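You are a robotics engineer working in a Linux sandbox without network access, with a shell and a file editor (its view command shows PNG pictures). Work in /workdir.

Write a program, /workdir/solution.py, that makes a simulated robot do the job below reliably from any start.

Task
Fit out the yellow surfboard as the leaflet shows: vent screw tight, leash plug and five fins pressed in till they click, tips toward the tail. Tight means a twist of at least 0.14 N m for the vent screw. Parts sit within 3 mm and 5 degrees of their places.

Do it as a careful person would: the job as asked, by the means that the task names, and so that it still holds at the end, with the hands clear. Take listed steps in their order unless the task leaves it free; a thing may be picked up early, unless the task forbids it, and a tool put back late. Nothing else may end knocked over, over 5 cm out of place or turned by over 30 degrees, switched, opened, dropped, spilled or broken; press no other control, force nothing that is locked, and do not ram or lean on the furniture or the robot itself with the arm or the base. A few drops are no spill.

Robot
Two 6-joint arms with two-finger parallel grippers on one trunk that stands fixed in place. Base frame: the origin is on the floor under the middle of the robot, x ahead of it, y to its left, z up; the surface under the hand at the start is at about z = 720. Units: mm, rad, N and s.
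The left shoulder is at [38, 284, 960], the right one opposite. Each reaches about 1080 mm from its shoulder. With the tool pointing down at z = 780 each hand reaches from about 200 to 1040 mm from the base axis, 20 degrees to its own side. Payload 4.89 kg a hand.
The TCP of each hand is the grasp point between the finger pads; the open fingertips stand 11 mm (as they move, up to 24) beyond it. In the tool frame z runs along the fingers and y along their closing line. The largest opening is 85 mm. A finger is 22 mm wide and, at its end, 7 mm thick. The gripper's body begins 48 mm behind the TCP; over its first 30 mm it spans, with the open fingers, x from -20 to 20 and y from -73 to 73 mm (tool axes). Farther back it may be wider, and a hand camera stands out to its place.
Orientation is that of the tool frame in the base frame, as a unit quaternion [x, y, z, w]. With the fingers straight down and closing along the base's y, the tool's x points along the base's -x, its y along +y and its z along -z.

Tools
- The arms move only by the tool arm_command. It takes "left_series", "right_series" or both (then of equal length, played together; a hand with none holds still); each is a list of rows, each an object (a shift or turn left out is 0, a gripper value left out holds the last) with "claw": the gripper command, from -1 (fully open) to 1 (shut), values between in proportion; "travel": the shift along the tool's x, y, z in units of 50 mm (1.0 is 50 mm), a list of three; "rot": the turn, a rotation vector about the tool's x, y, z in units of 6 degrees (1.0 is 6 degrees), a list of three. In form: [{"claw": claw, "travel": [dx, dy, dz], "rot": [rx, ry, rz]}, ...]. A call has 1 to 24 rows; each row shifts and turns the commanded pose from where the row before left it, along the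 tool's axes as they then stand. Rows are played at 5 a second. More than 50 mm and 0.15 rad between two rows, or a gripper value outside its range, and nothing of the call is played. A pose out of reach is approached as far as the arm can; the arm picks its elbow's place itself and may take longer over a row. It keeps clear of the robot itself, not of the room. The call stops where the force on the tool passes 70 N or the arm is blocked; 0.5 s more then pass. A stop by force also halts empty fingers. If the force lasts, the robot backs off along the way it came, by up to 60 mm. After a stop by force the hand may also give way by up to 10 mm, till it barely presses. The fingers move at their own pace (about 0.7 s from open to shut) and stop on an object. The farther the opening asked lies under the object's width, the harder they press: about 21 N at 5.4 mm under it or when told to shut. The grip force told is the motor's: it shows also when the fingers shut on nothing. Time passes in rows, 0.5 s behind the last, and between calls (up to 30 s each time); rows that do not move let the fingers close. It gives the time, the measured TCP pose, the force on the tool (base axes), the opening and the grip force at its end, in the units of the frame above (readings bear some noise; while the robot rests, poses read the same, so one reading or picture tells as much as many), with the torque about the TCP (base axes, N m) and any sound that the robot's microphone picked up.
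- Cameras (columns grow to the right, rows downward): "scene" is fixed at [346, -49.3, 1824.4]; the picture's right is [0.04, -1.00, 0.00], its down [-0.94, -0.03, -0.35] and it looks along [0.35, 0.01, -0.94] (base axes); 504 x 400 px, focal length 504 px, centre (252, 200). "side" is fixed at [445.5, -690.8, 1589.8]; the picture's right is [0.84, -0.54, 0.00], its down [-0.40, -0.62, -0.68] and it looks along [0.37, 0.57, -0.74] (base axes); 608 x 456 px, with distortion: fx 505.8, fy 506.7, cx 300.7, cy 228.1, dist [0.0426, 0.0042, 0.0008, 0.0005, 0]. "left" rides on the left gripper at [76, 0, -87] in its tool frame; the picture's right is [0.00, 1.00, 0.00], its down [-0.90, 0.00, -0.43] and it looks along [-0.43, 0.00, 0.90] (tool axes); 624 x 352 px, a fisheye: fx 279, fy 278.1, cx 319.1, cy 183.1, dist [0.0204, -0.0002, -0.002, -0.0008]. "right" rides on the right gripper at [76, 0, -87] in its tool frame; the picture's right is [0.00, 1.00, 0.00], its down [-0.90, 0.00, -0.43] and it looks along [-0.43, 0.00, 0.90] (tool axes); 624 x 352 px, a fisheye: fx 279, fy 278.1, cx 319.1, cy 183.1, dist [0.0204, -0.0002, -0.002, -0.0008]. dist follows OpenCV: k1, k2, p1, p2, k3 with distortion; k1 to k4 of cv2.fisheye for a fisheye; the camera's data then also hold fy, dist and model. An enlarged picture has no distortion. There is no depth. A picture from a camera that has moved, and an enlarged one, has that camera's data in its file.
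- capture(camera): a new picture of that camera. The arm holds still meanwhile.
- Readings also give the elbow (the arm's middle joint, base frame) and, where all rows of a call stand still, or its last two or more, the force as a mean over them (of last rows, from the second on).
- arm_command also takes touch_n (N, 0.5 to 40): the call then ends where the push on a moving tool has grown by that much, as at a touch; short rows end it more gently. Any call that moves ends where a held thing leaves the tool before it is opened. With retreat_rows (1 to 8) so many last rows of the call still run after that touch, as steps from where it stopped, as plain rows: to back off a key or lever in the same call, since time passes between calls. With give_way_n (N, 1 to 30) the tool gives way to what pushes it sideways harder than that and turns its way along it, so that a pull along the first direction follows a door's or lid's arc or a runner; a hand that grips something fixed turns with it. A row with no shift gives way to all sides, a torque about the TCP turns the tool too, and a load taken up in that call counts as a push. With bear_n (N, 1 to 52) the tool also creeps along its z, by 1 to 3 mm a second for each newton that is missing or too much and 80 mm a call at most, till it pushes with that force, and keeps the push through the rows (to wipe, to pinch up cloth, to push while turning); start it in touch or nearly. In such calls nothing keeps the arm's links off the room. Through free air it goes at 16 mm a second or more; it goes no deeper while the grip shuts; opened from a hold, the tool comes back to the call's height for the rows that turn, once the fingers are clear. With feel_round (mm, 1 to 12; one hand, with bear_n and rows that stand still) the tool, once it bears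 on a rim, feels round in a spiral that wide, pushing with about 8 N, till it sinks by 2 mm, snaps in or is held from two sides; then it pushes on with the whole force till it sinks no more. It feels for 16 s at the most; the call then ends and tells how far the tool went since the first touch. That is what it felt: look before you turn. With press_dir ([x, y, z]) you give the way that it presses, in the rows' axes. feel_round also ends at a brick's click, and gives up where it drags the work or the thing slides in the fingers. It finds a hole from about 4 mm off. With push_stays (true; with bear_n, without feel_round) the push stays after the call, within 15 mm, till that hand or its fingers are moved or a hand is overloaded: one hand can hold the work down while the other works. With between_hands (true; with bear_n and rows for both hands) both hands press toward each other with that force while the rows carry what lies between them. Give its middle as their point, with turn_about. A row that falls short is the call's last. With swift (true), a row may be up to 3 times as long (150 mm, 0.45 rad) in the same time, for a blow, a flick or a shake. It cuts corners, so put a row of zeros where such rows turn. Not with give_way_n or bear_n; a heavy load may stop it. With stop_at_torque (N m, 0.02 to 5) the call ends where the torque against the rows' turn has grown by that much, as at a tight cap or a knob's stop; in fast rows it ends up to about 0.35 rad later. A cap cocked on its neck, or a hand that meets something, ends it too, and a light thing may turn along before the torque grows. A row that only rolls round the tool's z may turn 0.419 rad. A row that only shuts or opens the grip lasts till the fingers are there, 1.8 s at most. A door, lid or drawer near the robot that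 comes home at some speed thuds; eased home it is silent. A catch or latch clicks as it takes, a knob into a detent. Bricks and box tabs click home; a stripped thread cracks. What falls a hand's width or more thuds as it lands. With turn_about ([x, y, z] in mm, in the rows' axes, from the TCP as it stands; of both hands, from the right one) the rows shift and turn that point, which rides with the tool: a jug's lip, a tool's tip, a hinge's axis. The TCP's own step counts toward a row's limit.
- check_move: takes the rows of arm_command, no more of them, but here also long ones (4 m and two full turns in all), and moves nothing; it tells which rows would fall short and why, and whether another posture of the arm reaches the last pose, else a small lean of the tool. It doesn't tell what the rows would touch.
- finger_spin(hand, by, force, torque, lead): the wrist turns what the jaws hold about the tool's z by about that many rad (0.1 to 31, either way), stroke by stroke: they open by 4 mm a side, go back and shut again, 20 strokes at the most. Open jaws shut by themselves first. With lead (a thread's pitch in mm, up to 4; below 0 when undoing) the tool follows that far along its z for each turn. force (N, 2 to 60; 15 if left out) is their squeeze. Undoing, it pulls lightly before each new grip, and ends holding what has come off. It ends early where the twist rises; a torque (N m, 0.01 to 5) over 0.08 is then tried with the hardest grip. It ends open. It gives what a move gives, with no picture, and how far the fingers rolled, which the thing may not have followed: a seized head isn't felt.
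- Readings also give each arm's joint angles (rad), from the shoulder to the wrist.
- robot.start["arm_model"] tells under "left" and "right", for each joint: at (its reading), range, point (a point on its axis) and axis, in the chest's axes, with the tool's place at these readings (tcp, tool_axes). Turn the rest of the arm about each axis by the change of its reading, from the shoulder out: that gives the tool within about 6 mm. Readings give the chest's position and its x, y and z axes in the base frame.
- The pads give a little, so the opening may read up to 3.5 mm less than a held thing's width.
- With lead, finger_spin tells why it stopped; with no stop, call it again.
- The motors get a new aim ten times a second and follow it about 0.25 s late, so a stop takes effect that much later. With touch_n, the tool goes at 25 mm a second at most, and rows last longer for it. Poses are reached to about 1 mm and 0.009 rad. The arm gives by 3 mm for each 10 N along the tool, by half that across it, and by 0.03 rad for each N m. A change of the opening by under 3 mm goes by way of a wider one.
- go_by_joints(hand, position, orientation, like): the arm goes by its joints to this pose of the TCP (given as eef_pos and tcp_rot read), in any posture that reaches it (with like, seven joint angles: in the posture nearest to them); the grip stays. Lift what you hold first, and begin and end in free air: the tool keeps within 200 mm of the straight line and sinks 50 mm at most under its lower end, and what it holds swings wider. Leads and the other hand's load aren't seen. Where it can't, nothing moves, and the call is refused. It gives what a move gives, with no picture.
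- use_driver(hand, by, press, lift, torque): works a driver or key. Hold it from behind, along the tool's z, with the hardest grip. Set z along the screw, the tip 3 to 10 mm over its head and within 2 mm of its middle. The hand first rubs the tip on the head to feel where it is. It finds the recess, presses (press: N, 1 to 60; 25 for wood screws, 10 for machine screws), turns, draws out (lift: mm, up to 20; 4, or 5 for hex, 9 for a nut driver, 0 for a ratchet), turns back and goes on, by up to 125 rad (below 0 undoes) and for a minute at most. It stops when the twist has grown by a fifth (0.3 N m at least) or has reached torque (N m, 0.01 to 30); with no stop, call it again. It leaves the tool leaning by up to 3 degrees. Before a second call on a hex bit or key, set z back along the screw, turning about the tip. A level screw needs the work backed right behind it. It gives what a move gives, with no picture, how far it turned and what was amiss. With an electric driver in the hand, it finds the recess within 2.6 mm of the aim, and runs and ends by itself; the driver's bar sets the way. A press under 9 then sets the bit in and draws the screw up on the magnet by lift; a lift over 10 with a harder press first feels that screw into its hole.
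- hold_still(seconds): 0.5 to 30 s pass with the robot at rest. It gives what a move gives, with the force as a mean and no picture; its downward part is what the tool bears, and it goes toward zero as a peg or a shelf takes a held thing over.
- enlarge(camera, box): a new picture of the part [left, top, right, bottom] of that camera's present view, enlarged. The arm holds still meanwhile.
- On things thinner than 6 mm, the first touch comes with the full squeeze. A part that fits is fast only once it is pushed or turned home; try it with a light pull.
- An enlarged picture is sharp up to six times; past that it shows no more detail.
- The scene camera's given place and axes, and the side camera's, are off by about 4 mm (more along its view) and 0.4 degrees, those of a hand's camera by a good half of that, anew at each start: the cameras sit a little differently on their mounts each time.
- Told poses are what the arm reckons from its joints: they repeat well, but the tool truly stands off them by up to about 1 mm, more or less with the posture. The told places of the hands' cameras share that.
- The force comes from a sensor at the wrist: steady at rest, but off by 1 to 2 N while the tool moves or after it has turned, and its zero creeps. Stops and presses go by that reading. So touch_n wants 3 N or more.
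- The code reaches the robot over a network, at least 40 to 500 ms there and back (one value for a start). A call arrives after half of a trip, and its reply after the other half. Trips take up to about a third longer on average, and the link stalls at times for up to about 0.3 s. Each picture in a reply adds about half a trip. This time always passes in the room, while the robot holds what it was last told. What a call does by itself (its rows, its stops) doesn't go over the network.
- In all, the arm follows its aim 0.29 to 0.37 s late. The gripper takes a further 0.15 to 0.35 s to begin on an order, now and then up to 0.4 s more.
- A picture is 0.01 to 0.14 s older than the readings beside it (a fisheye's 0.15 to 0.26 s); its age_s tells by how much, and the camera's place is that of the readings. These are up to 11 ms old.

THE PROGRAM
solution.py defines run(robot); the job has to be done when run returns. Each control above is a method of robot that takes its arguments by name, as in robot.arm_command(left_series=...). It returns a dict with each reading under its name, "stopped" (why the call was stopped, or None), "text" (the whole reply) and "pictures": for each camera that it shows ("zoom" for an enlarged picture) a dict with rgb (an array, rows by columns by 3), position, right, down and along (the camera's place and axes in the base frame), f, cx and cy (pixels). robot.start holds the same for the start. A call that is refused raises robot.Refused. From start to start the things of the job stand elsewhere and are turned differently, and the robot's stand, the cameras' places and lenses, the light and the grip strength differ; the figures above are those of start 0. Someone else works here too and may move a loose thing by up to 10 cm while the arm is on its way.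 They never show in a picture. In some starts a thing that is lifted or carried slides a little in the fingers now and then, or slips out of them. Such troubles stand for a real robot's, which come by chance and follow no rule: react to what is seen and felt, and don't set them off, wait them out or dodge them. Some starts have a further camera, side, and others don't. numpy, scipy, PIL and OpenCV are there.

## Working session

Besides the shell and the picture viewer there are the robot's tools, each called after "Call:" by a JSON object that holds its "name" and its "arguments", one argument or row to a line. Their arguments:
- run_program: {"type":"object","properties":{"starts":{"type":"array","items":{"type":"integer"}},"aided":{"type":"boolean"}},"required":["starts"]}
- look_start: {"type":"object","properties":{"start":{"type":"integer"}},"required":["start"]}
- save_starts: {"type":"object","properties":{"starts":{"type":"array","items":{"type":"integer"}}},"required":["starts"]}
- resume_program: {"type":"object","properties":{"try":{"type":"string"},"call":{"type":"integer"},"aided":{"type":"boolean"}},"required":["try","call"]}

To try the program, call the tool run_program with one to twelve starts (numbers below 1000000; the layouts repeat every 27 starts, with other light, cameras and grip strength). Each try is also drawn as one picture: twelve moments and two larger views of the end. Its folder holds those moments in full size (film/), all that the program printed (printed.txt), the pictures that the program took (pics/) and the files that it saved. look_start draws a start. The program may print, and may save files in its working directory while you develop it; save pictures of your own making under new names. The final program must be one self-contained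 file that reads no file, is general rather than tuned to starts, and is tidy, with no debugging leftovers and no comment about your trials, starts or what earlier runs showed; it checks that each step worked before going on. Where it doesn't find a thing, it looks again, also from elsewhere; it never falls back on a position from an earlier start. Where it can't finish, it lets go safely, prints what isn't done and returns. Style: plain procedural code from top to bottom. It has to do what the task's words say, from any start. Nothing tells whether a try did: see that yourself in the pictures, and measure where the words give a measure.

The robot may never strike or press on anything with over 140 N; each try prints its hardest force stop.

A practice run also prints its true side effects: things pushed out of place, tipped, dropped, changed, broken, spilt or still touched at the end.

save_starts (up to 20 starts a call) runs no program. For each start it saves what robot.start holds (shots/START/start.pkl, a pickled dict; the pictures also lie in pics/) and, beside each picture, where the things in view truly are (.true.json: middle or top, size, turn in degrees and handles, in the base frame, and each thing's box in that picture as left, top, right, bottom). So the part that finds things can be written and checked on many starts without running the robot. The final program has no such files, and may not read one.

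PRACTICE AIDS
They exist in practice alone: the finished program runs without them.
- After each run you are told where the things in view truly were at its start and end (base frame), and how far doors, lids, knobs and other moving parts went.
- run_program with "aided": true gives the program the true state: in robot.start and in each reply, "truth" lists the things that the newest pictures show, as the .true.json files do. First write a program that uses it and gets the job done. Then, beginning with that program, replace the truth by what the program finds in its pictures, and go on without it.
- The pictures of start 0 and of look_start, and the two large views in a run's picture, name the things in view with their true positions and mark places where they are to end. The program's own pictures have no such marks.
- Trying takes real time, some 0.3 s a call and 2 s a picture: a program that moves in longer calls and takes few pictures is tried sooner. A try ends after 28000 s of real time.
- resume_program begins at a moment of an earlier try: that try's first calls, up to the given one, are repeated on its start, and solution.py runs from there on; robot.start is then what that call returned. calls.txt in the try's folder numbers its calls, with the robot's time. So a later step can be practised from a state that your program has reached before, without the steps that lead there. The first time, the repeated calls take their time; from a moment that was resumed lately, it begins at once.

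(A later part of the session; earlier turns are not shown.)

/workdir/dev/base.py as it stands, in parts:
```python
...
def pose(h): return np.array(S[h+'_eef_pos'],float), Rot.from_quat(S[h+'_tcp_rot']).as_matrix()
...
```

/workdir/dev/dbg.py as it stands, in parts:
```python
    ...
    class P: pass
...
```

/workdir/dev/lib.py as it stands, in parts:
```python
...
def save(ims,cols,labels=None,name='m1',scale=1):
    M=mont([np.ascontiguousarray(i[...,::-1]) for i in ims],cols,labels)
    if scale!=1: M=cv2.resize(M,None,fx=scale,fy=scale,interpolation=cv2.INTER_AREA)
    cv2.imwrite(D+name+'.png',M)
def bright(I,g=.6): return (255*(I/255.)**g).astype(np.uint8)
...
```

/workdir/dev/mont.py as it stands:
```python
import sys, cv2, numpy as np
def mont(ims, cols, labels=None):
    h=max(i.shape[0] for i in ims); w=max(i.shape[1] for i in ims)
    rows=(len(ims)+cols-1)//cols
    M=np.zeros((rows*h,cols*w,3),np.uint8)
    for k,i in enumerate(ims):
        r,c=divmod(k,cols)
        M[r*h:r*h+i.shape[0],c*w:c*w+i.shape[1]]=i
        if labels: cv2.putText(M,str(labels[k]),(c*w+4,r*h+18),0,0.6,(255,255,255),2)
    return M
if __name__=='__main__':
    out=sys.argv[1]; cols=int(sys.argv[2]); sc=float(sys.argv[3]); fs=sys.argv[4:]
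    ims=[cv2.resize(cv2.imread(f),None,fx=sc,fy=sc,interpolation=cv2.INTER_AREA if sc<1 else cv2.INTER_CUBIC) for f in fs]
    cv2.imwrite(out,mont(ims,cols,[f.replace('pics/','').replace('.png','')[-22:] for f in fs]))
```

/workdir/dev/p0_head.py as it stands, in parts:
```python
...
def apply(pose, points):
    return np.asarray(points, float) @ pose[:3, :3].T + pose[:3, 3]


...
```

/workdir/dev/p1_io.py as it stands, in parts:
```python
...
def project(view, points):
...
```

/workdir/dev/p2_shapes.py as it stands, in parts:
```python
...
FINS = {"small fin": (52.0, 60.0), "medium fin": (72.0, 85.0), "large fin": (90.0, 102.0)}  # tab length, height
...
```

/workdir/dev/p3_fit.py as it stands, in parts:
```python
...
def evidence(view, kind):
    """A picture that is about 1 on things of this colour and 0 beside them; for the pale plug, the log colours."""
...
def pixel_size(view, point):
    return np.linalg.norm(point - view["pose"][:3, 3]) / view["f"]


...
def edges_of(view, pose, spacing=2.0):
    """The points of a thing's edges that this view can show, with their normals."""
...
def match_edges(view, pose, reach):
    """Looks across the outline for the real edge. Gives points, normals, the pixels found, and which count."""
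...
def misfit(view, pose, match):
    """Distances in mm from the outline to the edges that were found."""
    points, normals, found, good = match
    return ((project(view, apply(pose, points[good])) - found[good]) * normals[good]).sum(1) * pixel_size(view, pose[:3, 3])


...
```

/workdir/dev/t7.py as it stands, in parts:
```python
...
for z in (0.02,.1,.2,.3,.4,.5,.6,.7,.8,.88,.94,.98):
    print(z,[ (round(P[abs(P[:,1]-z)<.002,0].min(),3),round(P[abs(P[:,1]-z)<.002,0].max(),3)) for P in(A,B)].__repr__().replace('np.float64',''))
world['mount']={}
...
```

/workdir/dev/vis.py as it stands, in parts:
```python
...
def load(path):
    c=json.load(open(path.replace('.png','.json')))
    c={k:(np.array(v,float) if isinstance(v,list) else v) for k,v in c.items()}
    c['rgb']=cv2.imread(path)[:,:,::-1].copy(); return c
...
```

```bash
cd /workdir && sed 's/np.float64//g' runs/019_start2/printed.txt | cut -c1-260 | head -125
```

```text
[6s #3] survey ['[775.0, 35.0, 782.0] yaw-90 tilt0.0', '[710.0, -165.0, 742.0] yaw-98 tilt0.0', '[960.0, -40.0, 720.0] yaw-3 tilt0.0'] ['[880.0, -135.0, 731.0] yaw0 tilt0.0', '[610.0, 50.0, 733.0] yaw0 tilt0.0'] 7.7s
[28s #11]   board [779.0, 31.8, 782.2] yaw-90 tilt0.0 mount [0.05, 0.01, 3.53, -0.05, 0.05, -0.21] share 0.93 4
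[50s #21]   board [780.5, 32.6, 781.2] yaw-90 tilt0.0 mount [-1.02, -1.25, -4.93, -0.11, 0.05, -0.1] share 0.95 4
[50s #21] -- step 0 vent screw real 93s
[56s #25]   fit v001_examine share 0.63 [886.0, -133.5, 730.7] yaw-25 tilt14.2 vs guess [-1.6, -1.3, -0.9] [-8.1, -11.9, 68.9] 0.2s  TRUE [([888.0, -135.0, 732.0], -132.0, 0)]
[56s #25] grip vent screw right axial cost 0.1 tilt 14 at [0.0, 0.0, 14.7] 1.5s
[68s #28]   confirm v002_confirm share 0.56 [0.9, 0.2, 0.1]  TRUE [([888.0, -135.0, 732.0], -132.0, 0)]
[72s #30]    move right 6   F[-1.0, 0.0, 0.0] gap 43.2 0.1N clicks 0 
[76s #32]    move right 15   F[0.0, 0.0, -0.0] gap 27.6 41.4N clicks 0 
[76s #32]   holds right  F[0.0, 0.0, -0.0] gap 27.6 41.4N clicks 0
[76s #32] -- step 0 vent screw real 131s
[76s #32] set_down right vent screw
[83s #34]    move right 4 STOP  F[0.0, -0.0, 1.0] gap 27.6 40.8N clicks 0 
[86s #36] -- step 0 vent screw real 148s
[101s #41]   fit v003_examine share 0.91 [710.5, 70.9, 795.7] yaw-152 tilt88.1 vs guess [0.5, -0.0, 0.0] [-0.8, 1.7, 8.3] 0.2s  TRUE [([710.0, 71.0, 795.0], -69.0, 90)]
[101s #41] grip vent screw left lean 30 -1 4 cost 1.5 tilt 58 at [-3.8, 0.0, 13.5] 6.5s
[113s #43]   confirm v004_confirm share 0.76 [0.2, 0.5, 0.2]  TRUE [([710.0, 71.0, 795.0], -69.0, 90)]
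[117s #45]    move left 6   F[-0.0, 0.0, -1.0] gap 39.6 0.1N clicks 0 
[120s #47]    move left 15   F[0.0, -0.0, -1.0] gap 28.0 40.5N clicks 0 
[120s #47]   holds left  F[0.0, -0.0, -1.0] gap 28.0 40.5N clicks 0
[120s #47] -- step 0 vent screw real 201s
[120s #47] set_down left vent screw
[131s #50]    move left 4 STOP  F[1.0, -0.0, 1.0] gap 28.0 40.6N clicks 0 
[134s #52] -- step 0 vent screw real 224s
[144s #56]   fit v005_examine share 0.94 [723.4, 76.6, 793.9] yaw0 tilt2.7 vs guess [0.5, 1.3, 0.9] [1.7, 2.0, -0.0] 0.2s  TRUE [([725.0, 76.0, 795.0], 69.0, 0)]
[144s #56] grip vent screw left axial cost 0.1 tilt 3 at [0.0, 0.0, 14.7] 0.1s
[151s #58]   confirm v006_confirm share 0.92 [-0.0, -0.2, -0.0]  TRUE [([725.0, 76.0, 795.0], 69.0, 0)]
[155s #60]    move left 6   F[-0.0, 0.0, -1.0] gap 43.2 0.1N clicks 0 
[159s #62]    move left 15   F[0.0, -0.0, -0.0] gap 26.4 40.3N clicks 0 
[159s #62]   holds left  F[0.0, -0.0, -0.0] gap 26.4 40.3N clicks 0
[159s #62] -- step 0 vent screw real 262s
[159s #62] insert left vent screw
[169s #65]   watch from [45.0, -255.0, 120.0] 0.5s
[169s #67]   reg [('l', [-0.0, -0.1], (0.83)), ('r', [-0.2, 0.8], (0.78))]
[169s #67]   fit v007_sight share 0.81 [778.7, 269.8, 812.7] yaw-0 tilt2.2 vs guess [0.0, 0.0, -0.2] [-0.6, -2.2, -0.1] 0.0s  TRUE [([779.0, 270.0, 814.0], 108.0, 3)]
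[171s #70]   reg [('l', [0.1, -0.1], (0.9)), ('r', [-0.1, 0.8], (0.78))]
[171s #70]   fit v008_sight share 0.82 [778.7, 269.1, 803.4] yaw-0 tilt0.6 vs guess [0.3, 0.1, -0.0] [-0.4, -0.4, -0.1] 0.0s  TRUE [([779.0, 269.0, 805.0], 108.0, 1)]
[173s #71]   lined up left off [0.4, 0.3, 14.1] F[1.0, 1.0, 0.0] gap 26.4 40.4N clicks 0
[175s #72]    move left 4 STOP off [0.2, 0.4, 8.5] F[-1.0, 0.0, -0.0] gap 26.8 40.8N clicks 0 
[243s #73]   spin off [-0.5, 0.0, 4.2] F[-1.0, -2.0, 1.0] gap 40.8 0.1N clicks 0 ['fingers rolled: 18.326', 'strokes: 7']
[309s #74]   spin off [-0.0, 0.7, 1.8] F[-1.0, -2.0, 1.0] gap 40.8 0.1N clicks 0 ['fingers rolled: 15.708', 'strokes: 6']
[345s #75]   spin off [1.0, 0.4, 0.7] F[-0.0, -0.0, -1.0] gap 40.8 0.2N clicks 0 ['fingers rolled: 3.491', 'strokes: 4', 'stopped: the twist at the wrist rose to the torque asked for']
[348s #79]   reg [('l', [0.0, 0.0], (0.0)), ('r', [0.0, 0.0], (0.0))]
[348s #79]   fit v009_inspect share 0.85 [779.7, 269.8, 781.2] yaw-0 tilt0.7 vs guess [0.6, -0.0, -1.0] [-0.7, 0.2, -0.1] 0.1s  TRUE [([780.0, 270.0, 783.0], 111.0, 0)]
[348s #79] == FITTED 0
[348s #79] -- step 1 leash plug real 504s
[362s #85]   fit v010_examine share 0.97 [615.9, 54.4, 733.5] yaw-0 tilt0.9 vs guess [-1.6, -0.1, 0.5] [-0.2, 0.8, 0.0] 0.3s  TRUE [([617.0, 55.0, 732.0], -109.0, 0)]
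[362s #85] grip leash plug right axial cost 0.1 tilt 1 at [0.0, 0.0, 14.4] 0.4s
[376s #88]   confirm v011_confirm share 0.96 [0.7, 0.7, 0.3]  TRUE [([617.0, 55.0, 732.0], -109.0, 0)]
[380s #90]    move right 6   F[0.0, -0.0, 0.0] gap 48.4 0.0N clicks 0 
[384s #92]    move right 15   F[0.0, 0.0, -1.0] gap 32.0 40.6N clicks 0 
[384s #92]   holds right  F[0.0, 0.0, -1.0] gap 32.0 40.6N clicks 0
[384s #92] -- step 1 leash plug real 538s
[384s #92] insert right leash plug
[392s #94]   watch from [-43.0, 246.0, 118.0] 0.7s
[392s #96]   reg [('l', [1.3, 1.3], (0.94)), ('r', [-0.3, -0.3], (0.92))]
[392s #96]   fit v012_sight share 0.94 [781.7, 34.0, 812.2] yaw30 tilt1.1 vs guess [1.5, 1.7, -2.2] [1.1, 0.1, 0.0] 0.1s  TRUE [([781.0, 33.0, 812.0], -95.0, 1)]
[392s #96]   bar 55.4
[394s #99]   reg [('l', [1.6, 1.3], (0.93)), ('r', [-0.5, -0.3], (0.89))]
[394s #99]   fit v013_sight share 0.91 [780.3, 32.7, 804.0] yaw90 tilt0.3 vs guess [-0.1, -0.2, 0.1] [0.5, -0.0, -0.2] 0.1s  TRUE [([780.0, 32.0, 804.0], -90.0, 1)]
[394s #99]   bar 0.9
[396s #100]   lined up right off [-0.3, 0.1, 15.5] F[-1.0, -0.0, -1.0] gap 32.0 40.6N clicks 0
[398s #101]    move right 4 STOP off [-0.0, 0.3, 8.5] F[-0.0, 1.0, -1.0] gap 32.0 40.4N clicks 0 
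[402s #102]    move right 18 STOP off [-0.0, 0.5, -0.9] F[0.0, 1.0, 0.0] gap 32.0 40.5N clicks 1 ['heard: snap']
[406s #107]   reg [('l', [1.9, 1.5], (0.88)), ('r', [0.0, 0.0], (0.0))]
[406s #107]   fit v014_inspect share 0.89 [780.5, 32.9, 779.9] yaw90 tilt0.5 vs guess [-0.0, 0.3, -1.3] [0.3, -0.4, 0.1] 0.1s  TRUE [([780.0, 32.0, 781.0], -90.0, 1)]
[406s #107] == FITTED 1
[406s #107] -- step 2 small fin real 571s
[417s #112]   fit v015_examine_holder share 0.48 [713.0, -169.0, 740.7] yaw-97 tilt0.1 vs guess [3.0, -4.0, -1.3] [-0.0, 0.1, 0.8] 2.3s  TRUE [([766.0, -157.0, 786.0], -97.0, 0)]
[417s #112] grip small fin left faces cost 1.3 tilt 30 at [2.6, 0.0, 28.9] 2.5s
[428s #114]   confirm v016_confirm share 0.49 [0.3, -0.0, -0.0]  TRUE [([617.0, -136.0, 765.0], -97.0, 0)]
[433s #116]    move left 6   F[0.0, -0.0, -0.0] gap 20.0 0.1N clicks 1 
[436s #118]    move left 15   F[0.0, 0.0, 0.0] gap 6.0 39.1N clicks 1 
[436s #118]   holds left  F[0.0, 0.0, 0.0] gap 6.0 39.1N clicks 1
[436s #118] -- step 2 small fin real 606s
[436s #118] insert left small fin
[446s #120]   watch from [-259.0, -1.0, 118.0] 1.0s
[446s #122]   reg [('l', [0.2, -0.1], (0.98)), ('r', [0.6, -0.8], (0.78))]
[446s #122]   fit v017_sight share 0.72 [780.0, 114.1, 817.2] yaw-89 tilt2.2 vs guess [0.4, -0.1, 1.0] [-0.2, -2.0, 1.1] 0.1s  TRUE [([780.0, 110.0, 841.0], -90.0, 0)]
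[448s #125]   reg [('l', [0.3, -0.3], (0.98)), ('r', [0.4, -0.6], (0.72))]
[448s #125]   fit v018_sight share 0.76 [779.5, 114.5, 806.2] yaw-90 tilt0.2 vs guess [0.3, 0.4, -0.0] [0.1, -0.0, 0.1] 0.1s  TRUE [([780.0, 111.0, 830.0], -91.0, 2)]
[452s #127]   lined up left off [0.1, 0.6, 16.9] F[0.0, -0.0, 0.0] gap 6.0 39.8N clicks 1
[454s #128]    move left 4 STOP off [0.1, 0.4, 13.3] F[0.0, 0.0, 1.0] gap 6.0 39.6N clicks 1 
[459s #129]    move left {'bear_n': 9, 'feel_round': 4, 'press_dir': [0.49646935689963806, 0.038739514885535536, 0.8671893839560612]} STOP off [1.4, 1.2, -0.5] F[-1.0, 0.0, 1.0] gap 6.4 39.2N clicks 2 ['the left tool went since the first touch: [0.3, 0.2, -13.
[462s #133]   reg [('l', [0.5, -0.3], (0.96)), ('r', [0.0, -0.8], (0.95))]
[462s #133]   fit v019_inspect share 0.65 [779.3, 115.1, 782.0] yaw-91 tilt0.7 vs guess [0.3, 0.3, -0.2] [-0.7, -0.0, -0.9] 0.3s  TRUE [([780.0, 112.0, 805.0], -90.0, 0)]
[462s #133] == FITTED 2
[462s #133] -- step 3 medium fin real 653s
[462s #133] grip medium fin left faces cost 0.9 tilt 15 at [5.3, 0.0, 35.7] 1.3s
[474s #136]   confirm v020_confirm share 0.76 [-0.6, -0.1, 0.1]  TRUE [([667.0, -143.0, 777.0], -97.0, 0)]
[479s #138]    move left 6   F[1.0, -0.0, 0.0] gap 20.0 0.1N clicks 2 
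[482s #140]    move left 15   F[-1.0, 1.0, -1.0] gap 6.0 39.7N clicks 2 
[482s #140]   holds left  F[-1.0, 1.0, -1.0] gap 6.0 39.7N clicks 2
[482s #140] -- step 3 medium fin real 675s
[482s #140] insert left medium fin
[493s #142]   watch from [-242.0, -89.0, 119.0] 0.7s
[493s #144]   reg [('l', [0.3, -0.4], (0.98)), ('r', [0.2, -0.3], (0.93))]
[493s #144]   fit v021_sight share 0.63 [879.6, 145.8, 817.9] yaw-91 tilt2.7 vs guess [2.8, 0.9, 0.7] [0.1, -2.6, -0.6] 2.2s  TRUE [([877.0, 140.0, 854.0], -90.0, 0)]
[498s #147]   reg [('l', [0.3, -0.1], (0.98)), ('r', [0.2, -0.4], (0.95))]
[498s #147]   fit v022_sight share 0.58 [877.0, 144.5, 806.9] yaw-91 tilt0.4 vs guess [-0.6, -0.4, -0.2] [-0.0, -0.2, -0.6] 2.0s  TRUE [([876.0, 139.0, 843.0], -90.0, 2)]
[503s #149]   lined up left off [-0.4, 0.0, 17.3] F[0.0, 0.0, 0.0] gap 6.0 39.2N clicks 2
[505s #150]    move left 4 STOP off [0.3, 0.4, 12.9] F[-0.0, -0.0, 1.0] gap 6.0 39.0N clicks 2 
[512s #151]    move left {'bear_n': 9, 'feel_round': 4, 'press_dir': [0.2559596236311337, 0.04674716478585546, 0.9655565098196441]} STOP off [2.6, 1.3, -1.1] F[-2.0, 1.0, 1.0] gap 6.0 39.7N clicks 3 ['the left tool went since the first touch: [1.7, 0.8, -13.8]
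[516s #155]   reg [('l', [0.3, -0.2], (0.98)), ('r', [0.2, -0.5], (0.91))]
[516s #155]   fit v023_inspect share 0.64 [877.8, 145.5, 781.8] yaw-92 tilt0.7 vs guess [0.8, 0.7, -0.4] [-0.4, 0.6, -2.0] 0.3s  TRUE [([878.0, 141.0, 818.0], -90.0, 0)]
[516s #155] == FITTED 3
[516s #155] -- step 4 medium fin real 747s
[516s #155] grip medium fin left faces cost 1.1 tilt 15 at [-5.7, 0.0, 35.7] 0.7s
[527s #158]   confirm v024_confirm share 0.68 [-0.1, 0.7, -0.6]  TRUE [([716.0, -150.0, 777.0], -97.0, 0)]
[532s #160]    move left 6   F[-0.0, -0.0, 0.0] gap 20.0 0.0N clicks 3 
[535s #162]    move left 15   F[-0.0, 0.0, -0.0] gap 6.4 40.3N clicks 3 
[535s #162]   holds left  F[-0.0, 0.0, -0.0] gap 6.4 40.3N clicks 3
[535s #162] -- step 4 medium fin real 776s
[535s #162] insert left medium fin
[545s #164]   watch from [-242.0, -90.0, 120.0] 0.8s
[545s #166]   reg [('l', [0.1, -0.2], (0.98)), ('r', [0.4, 0.2], (0.84))]
[545s #166]   fit v025_sight share 0.56 [681.8, 143.0, 818.5] yaw-90 tilt3.0 vs guess [1.9, -1.2, 1.7] [-0.4, -2.9, 0.4] 2.4s  TRUE [([680.0, 138.0, 855.0], -90.0, 1)]
[550s #169]   reg [('l', [0.2, -0.3], (0.98)), ('r', [0.4, 0.1], (0.78))]
[550s #169]   fit v026_sight share 0.61 [680.2, 143.6, 807.2] yaw-90 tilt0.5 vs guess [-0.3, -0.5, 0.4] [0.5, 0.3, 0.1] 2.8s  TRUE [([681.0, 139.0, 843.0], -90.0, 2)]
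[556s #171]   lined up left off [-0.4, 0.4, 16.8] F[0.0, -1.0, 0.0] gap 6.4 40.3N clicks 3
[558s #172]    move left 4 STOP off [-0.1, 0.6, 13.6] F[0.0, -0.0, 0.0] gap 6.4 40.6N clicks 3 
[563s #173]    move left {'bear_n': 9, 'feel_round': 4, 'press_dir': [0.25817819581616763, 0.044331202538932496, 0.9650796670154027]} STOP off [1.9, 0.6, -0.2] F[0.0, 1.0, 0.0] gap 6.8 40.6N clicks 4 ['the left tool went since the first touch: [0.9, 0.3, -13.7
[567s #177]   reg [('l', [0.5, -0.0], (0.98)), ('r', [0.0, -0.8], (0.81))]
[567s #177]   fit v027_inspect share 0.54 [682.0, 144.4, 781.5] yaw-91 tilt1.4 vs guess [1.0, -0.4, -0.7] [-1.4, -0.4, -0.7] 0.2s  TRUE [([682.0, 141.0, 818.0], -90.0, 0)]
[567s #177] == FITTED 4
```

```bash
cd /workdir && cat >> dev/lib.py <<'E'
def lv(run,start,n):
    f=glob.glob(f'/workdir/runs/{run:03d}_start{start}/v{n:03d}_*.pkl')[0]; d=pickle.load(open(f,'rb')); d['name']=os.path.basename(f)[:-4]
    for v in d['views']:
        for k in ('rgb','hidden'):
            if k in v: v[k]=cv2.imdecode(v[k],cv2.IMREAD_UNCHANGED)
    return d
def overlay(view,pose,g=.7,size=480,ev=False):
    I=bright(view['rgb'],g).copy()
    if ev:
        E=evidence(view,view['kind']); E=E if E.ndim==2 else E.mean(2)/10-.5
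        I=np.repeat(np.uint8(np.clip(E,0,1)*255)[...,None],3,2)
    I[view['hidden']>0]=I[view['hidden']>0]*.7+np.array([0,0,60])
    if pose is not None:
        tol=max(0.6,1.2*pixel_size(view,pose[:3,3])); m=match_edges(view,pose,1.5*tol)
        ok=np.zeros(len(m[0]),bool)
        if len(ok): ok[np.flatnonzero(m[3])[np.abs(misfit(view,pose,m))<tol]]=True
        for u,o in zip(project(view,apply(pose,m[0])),ok): cv2.circle(I,(int(u[0]*8),int(u[1]*8)),14,(0,255,255) if o else (255,0,255),-1,cv2.LINE_AA,3)
    k=size/max(I.shape[:2]); I=cv2.resize(I,None,fx=k,fy=k,interpolation=cv2.INTER_AREA)
    O=np.zeros((size,size,3),np.uint8); O[:I.shape[0],:I.shape[1]]=I[:size,:size]; return O
def showfits(items,cols=4,size=480,ev=False,name='m1'):
    ims=[];L=[]
    for it in items:
        d=lv(*it)
        for v in d['views']:
            ims.append(overlay(v,d['result'][1],size=size)); L.append(f"{it[1]} {d['name']} {v['camera']}")
            if ev: ims.append(overlay(v,None,size=size,ev=True)); L.append('')
    save(ims,cols,L,name)
E
python3 - <<'E'
exec(open('/workdir/dev/lib.py').read())
showfits([(19,2,21),(19,2,29),(19,2,31)],ev=True)
E
```

```text
(no output)
```

View /workdir/dev/m1.png

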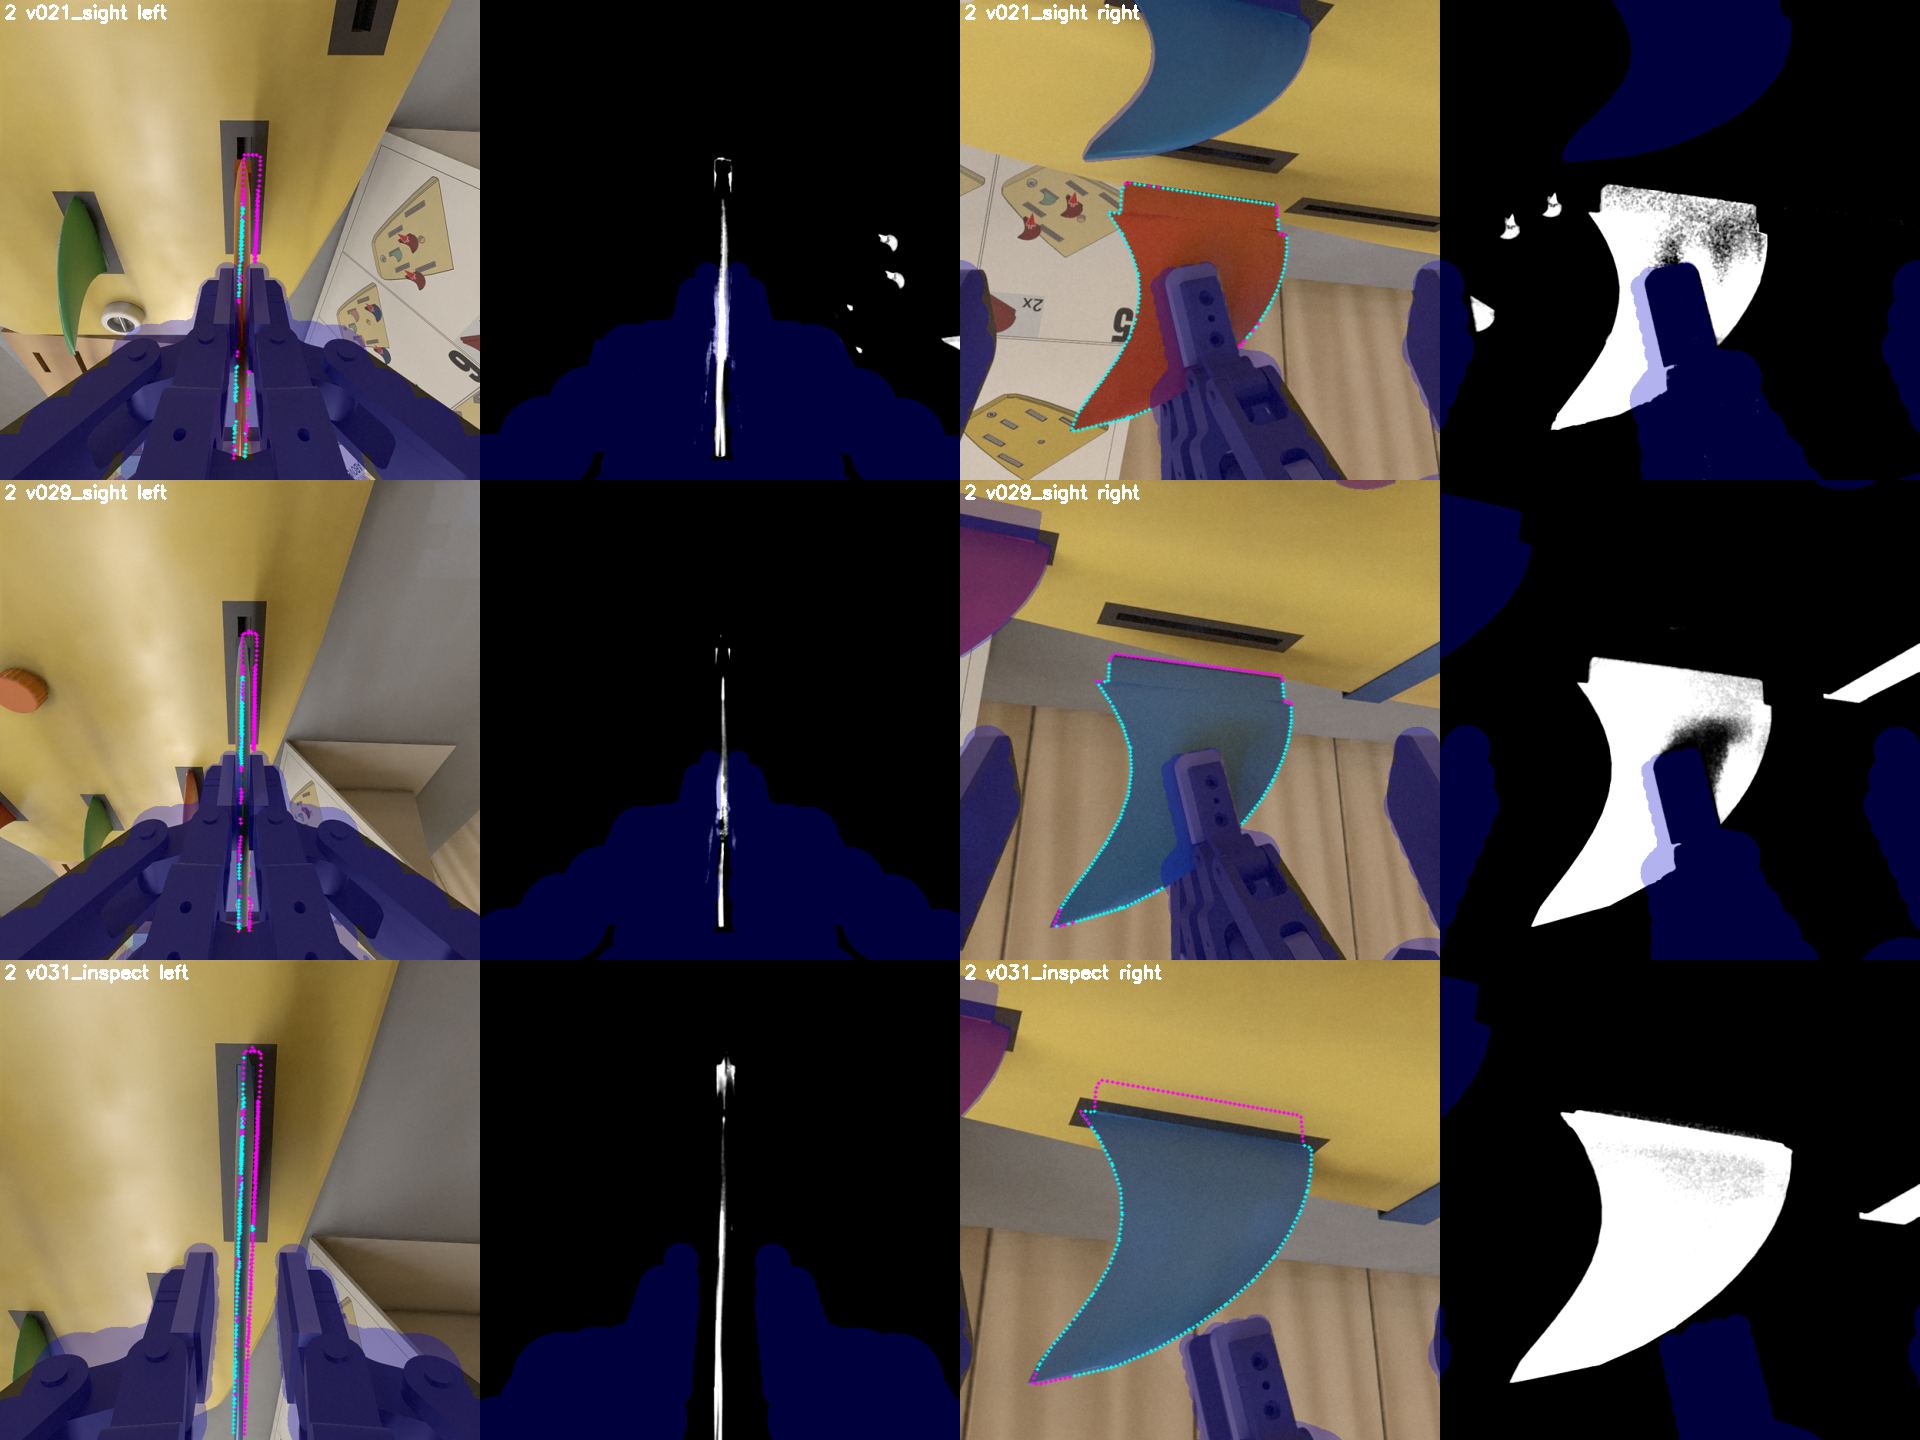

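```bash
cd /workdir && ls runs/019_start5/*.pkl | xargs -n1 basename | tr '\n' ' '; python3 - <<'E'
exec(open('/workdir/dev/lib.py').read())
ims=[];L=[]
for it in [(19,2,17),(19,2,21),(19,2,25),(19,2,29),(19,5,17),(19,5,22)]:
    try: d=lv(*it)
    except Exception as e: continue
    v=d['views'][0]; P=d['guesses'][0]; k=v['kind']; print(d['name'],k)
    if k not in FINS: continue
    u=project(v,apply(P,[[-FINS[k][0]/2,0,-14]]))[0]
    x0,y0=int(u[0]-40),int(u[1]-30); I=bright(v['rgb'],.7)[y0:y0+240,x0:x0+80]; I=cv2.resize(I,None,fx=4,fy=4,interpolation=cv2.INTER_CUBIC)
    for q in project(v,apply(P,edges_of(v,P,4)[0])): cv2.circle(I,(int(((q[0]-x0)*4+1.5)*8),int(((q[1]-y0)*4+1.5)*8)),12,(0,255,255),-1,cv2.LINE_AA,3)
    ims.append(I); L.append(d['name']); print(pixel_size(v,P[:3,3]))
save(ims,6,L)
E
```

```text
v001_examine.pkl v002_confirm.pkl v003_examine.pkl v004_examine.pkl v005_confirm.pkl v006_examine.pkl v007_confirm.pkl v008_sight.pkl v009_sight.pkl v010_inspect.pkl v011_examine.pkl v012_confirm.pkl v013_sight.pkl v014_sight.pkl v015_inspect.pkl v016_examine_holder.pkl v017_confirm.pkl v018_sight.pkl v019_sight.pkl v020_inspect.pkl v021_confirm.pkl v022_sight.pkl v023_sight.pkl v024_inspect.pkl v025_examine.pkl v026_examine.pkl v027_examine.pkl v028_examine.pkl v029_examine.pkl v030_examine.pkl v031_examine.pkl v032_examine.pkl v017_sight small fin
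0.2961032239887245
v021_sight medium fin
0.3793111197413633
v025_sight medium fin
0.3786476056343409
v029_sight large fin
0.44066646451368163
v017_confirm small fin
0.23434372355525393
v022_sight medium fin
0.3789614318992209
```

View /workdir/dev/m1.png

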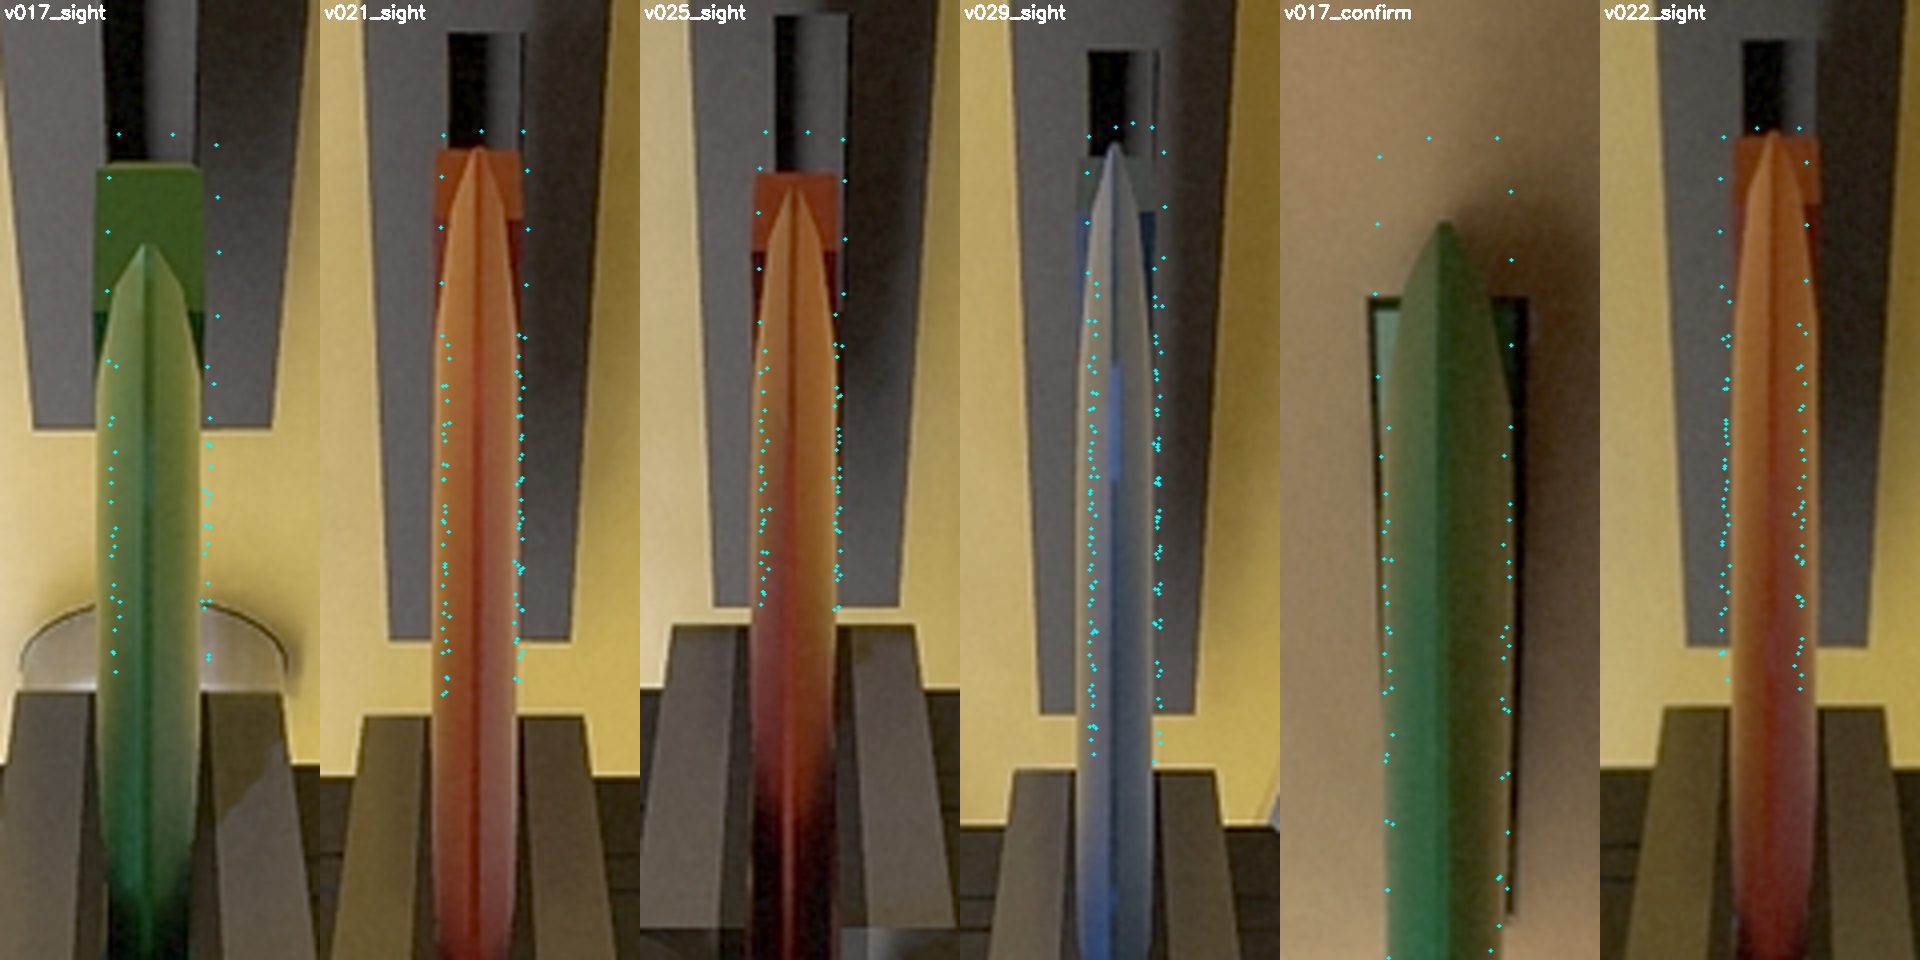

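```bash
cd /workdir && sed 's/np.float64//g' runs/019_start5/printed.txt | cut -c1-230 | head -66; python3 - <<'E'
exec(open('/workdir/dev/lib.py').read())
showfits([(19,2,1),(19,5,1),(19,5,3),(19,2,16-1)],ev=True,size=400,cols=4)
E
```

```text
[6s #3] survey ['[735.0, 130.0, 782.0] yaw-90 tilt0.0', '[795.0, -15.0, 742.0] yaw-93 tilt0.0', '[980.0, -110.0, 720.0] yaw-6 tilt0.0'] ['[635.0, 70.0, 731.0] yaw0 tilt0.0', '[640.0, -205.0, 733.0] yaw0 tilt0.0'] 7.2s
[28s #11]   board [731.5, 133.4, 782.2] yaw-90 tilt0.0 mount [1.47, 1.36, 4.17, 0.26, -0.1, -0.19] share 0.95 4
[50s #21]   board [730.9, 131.6, 780.8] yaw-90 tilt0.0 mount [0.73, -0.56, 1.85, 0.29, -0.0, 0.13] share 0.98 4
[50s #21] -- step 0 vent screw real 89s
[66s #27]   fit v001_examine share 0.87 [628.3, 69.0, 731.9] yaw0 tilt3.6 vs guess [0.8, 0.5, 0.9] [-3.5, -0.8, 0.0] 0.3s  TRUE [([627.0, 68.0, 732.0], 122.0, 0)]
[66s #27] grip vent screw left axial cost 0.1 tilt 4 at [0.0, 0.0, 14.7] 0.4s
[74s #29]   confirm v002_confirm share 0.54 [0.2, -0.1, -0.0]  TRUE [([627.0, 68.0, 732.0], 122.0, 0)]
[78s #31]    move left 6   F[-0.0, -0.0, -0.0] gap 43.7 0.0N clicks 0 
vent screw: the fingers missed the vent screw; trying anew
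[83s #34] -- step 0 vent screw real 134s
[89s #38]   fit v003_examine share 0.00 None vs guess   0.3s 
[105s #44]   fit v004_examine share 0.77 [551.5, 36.0, 733.8] yaw30 tilt91.6 vs guess [0.6, -0.8, 0.1] [1.0, -1.3, -12.5] 0.3s  TRUE [([549.0, 34.0, 733.0], 115.0, 90)]
[105s #44] grip vent screw left lean 45 1 4 cost 1.6 tilt 47 at [-5.3, 0.0, 12.3] 4.7s
[114s #46]   confirm v005_confirm share 0.88 [0.1, 0.2, 0.4]  TRUE [([549.0, 34.0, 733.0], 115.0, 90)]
[119s #48]    move left 6   F[0.0, -0.0, 0.0] gap 40.0 0.0N clicks 0 
[122s #50]    move left 15   F[0.0, 0.0, -0.0] gap 28.0 40.9N clicks 0 
[122s #50]   holds left  F[0.0, 0.0, -0.0] gap 28.0 40.9N clicks 0
[122s #50] -- step 0 vent screw real 197s
[122s #50] set_down left vent screw
[133s #53]    move left 4 STOP  F[-0.0, 0.0, 1.0] gap 27.7 41.1N clicks 0 
[136s #55] -- step 0 vent screw real 220s
[142s #59]   fit v006_examine share 0.95 [690.1, 299.0, 793.6] yaw-0 tilt2.0 vs guess [0.6, -0.0, 0.6] [-0.6, 1.9, -0.0] 0.3s  TRUE [([689.0, 297.0, 795.0], 82.0, 0)]
[142s #59] grip vent screw left axial cost 0.1 tilt 2 at [0.0, 0.0, 14.7] 0.1s
[146s #61]   confirm v007_confirm share 0.92 [-0.2, 0.2, -0.1]  TRUE [([689.0, 297.0, 795.0], 82.0, 0)]
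[150s #63]    move left 6   F[0.0, -0.0, -1.0] gap 43.1 0.0N clicks 0 
[154s #65]    move left 15   F[0.0, -1.0, -1.0] gap 27.2 40.8N clicks 0 
[154s #65]   holds left  F[0.0, -1.0, -1.0] gap 27.2 40.8N clicks 0
[154s #65] -- step 0 vent screw real 246s
[154s #65] insert left vent screw
[164s #68]   watch from [44.0, -248.0, 116.0] 0.7s
[164s #70]   reg [('l', [0.3, -0.2], (0.91)), ('r', [-0.2, -1.0], (0.78))]
[164s #70]   fit v008_sight share 0.79 [730.3, 372.7, 812.3] yaw0 tilt1.2 vs guess [-0.5, 1.0, -0.4] [0.3, -1.3, 0.0] 0.0s  TRUE [([729.0, 371.0, 814.0], 66.0, 2)]
[166s #73]   reg [('l', [0.0, -0.2], (0.9)), ('r', [-0.2, -0.9], (0.78))]
[166s #73]   fit v009_sight share 0.82 [730.8, 371.5, 803.2] yaw0 tilt0.8 vs guess [0.2, -0.1, 0.0] [-0.4, -0.5, -0.1] 0.0s  TRUE [([730.0, 370.0, 805.0], 66.0, 1)]
[169s #74]   lined up left off [0.0, -0.1, 14.0] F[-1.0, 0.0, 0.0] gap 27.2 40.9N clicks 0
[170s #75]    move left 4 STOP off [0.4, -0.0, 8.3] F[-0.0, -0.0, 1.0] gap 27.2 40.6N clicks 0 
[237s #76]   spin off [-0.5, -1.7, 4.2] F[-6.0, 4.0, -1.0] gap 40.9 0.1N clicks 0 ['fingers rolled: 18.151', 'strokes: 7']
[302s #77]   spin off [0.6, -0.9, 1.5] F[-5.0, 3.0, -0.0] gap 40.9 0.1N clicks 0 ['fingers rolled: 15.708', 'strokes: 6']
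[338s #78]   spin off [-1.5, 0.2, 1.2] F[-0.0, 0.0, 0.0] gap 40.9 0.0N clicks 0 ['fingers rolled: 3.613', 'strokes: 4', 'stopped: the twist at the wrist rose to the torque asked for']
[341s #82]   reg [('l', [0.0, 0.0], (0.0)), ('r', [0.0, 0.0], (0.0))]
[341s #82]   fit v010_inspect share 0.69 [731.6, 371.3, 781.0] yaw0 tilt1.3 vs guess [0.6, -0.2, -1.2] [-0.7, -1.1, 0.0] 0.2s  TRUE [([730.0, 370.0, 783.0], 75.0, 0)]
[341s #82] == FITTED 0
[341s #82] -- step 1 leash plug real 487s
[350s #86]   fit v011_examine share 0.98 [636.8, -203.4, 731.8] yaw0 tilt0.4 vs guess [1.3, 0.1, -1.2] [-0.4, -0.0, 0.0] 0.4s  TRUE [([636.0, -203.0, 732.0], 81.0, 0)]
[350s #86] grip leash plug right axial cost 0.1 tilt 0 at [0.0, 0.0, 14.4] 0.6s
[355s #88]   confirm v012_confirm share 0.96 [0.0, 0.2, 0.1]  TRUE [([636.0, -203.0, 732.0], 81.0, 0)]
[360s #90]    move right 6   F[0.0, 0.0, 0.0] gap 48.4 0.1N clicks 0 
[363s #92]    move right 15   F[-0.0, -0.0, -1.0] gap 31.6 40.7N clicks 0 
[363s #92]   holds right  F[-0.0, -0.0, -1.0] gap 31.6 40.7N clicks 0
[363s #92] -- step 1 leash plug real 511s
[363s #92] insert right leash plug
[373s #94]   watch from [-42.0, 247.0, 116.0] 0.6s
[373s #96]   reg [('l', [0.3, 0.1], (0.89)), ('r', [-0.2, -0.2], (0.92))]
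[373s #96]   fit v013_sight share 0.90 [733.5, 131.0, 813.9] yaw30 tilt1.0 vs guess [1.2, -0.3, -0.3] [-0.6, -0.7, -0.1] 0.0s  TRUE [([732.0, 131.0, 815.0], 23.0, 1)]
[373s #96]   bar -6.9
[382s #101]   reg [('l', [3.7, -1.0], (0.85)), ('r', [-0.1, -0.2], (0.93))]
[382s #101]   fit v014_sight share 0.78 [731.9, 130.3, 804.1] yaw90 tilt0.4 vs guess [0.2, -1.0, 0.8] [0.4, -0.0, 0.1] 0.1s  TRUE [([731.0, 130.0, 805.0], 90.0, 0)]
[382s #101]   bar 0.2
[386s #103]   lined up right off [-0.6, -0.1, 16.3] F[-0.0, 0.0, -0.0] gap 31.6 40.6N clicks 0
[388s #104]    move right 4 STOP off [0.2, 0.3, 8.7] F[-0.0, 0.0, 0.0] gap 31.6 40.1N clicks 0 
[392s #105]    move right 18 STOP off [0.2, 0.2, -0.7] F[0.0, -0.0, 0.0] gap 31.6 41.1N clicks 1 ['heard: snap']
[397s #110]   reg [('l', [3.6, -0.9], (0.88)), ('r', [0.0, 0.0], (0.0))]
[397s #110]   fit v015_inspect share 0.80 [731.1, 131.8, 780.1] yaw90 tilt0.0 vs guess [0.1, 0.1, -0.6] [0.0, 0.0, 0.0] 0.1s  TRUE [([730.0, 132.0, 780.0], 90.0, 0)]
[397s #110] == FITTED 1
[397s #110] -- step 2 small fin real 558s
[413s #116]   fit v016_examine_holder share 0.55 [794.9, -13.1, 742.0] yaw-92 tilt0.1 vs guess [-0.1, 1.9, -0.0] [-0.1, 0.0, 1.5] 2.2s  TRUE [([694.0, 10.0, 765.0], -92.0, 0)]
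```

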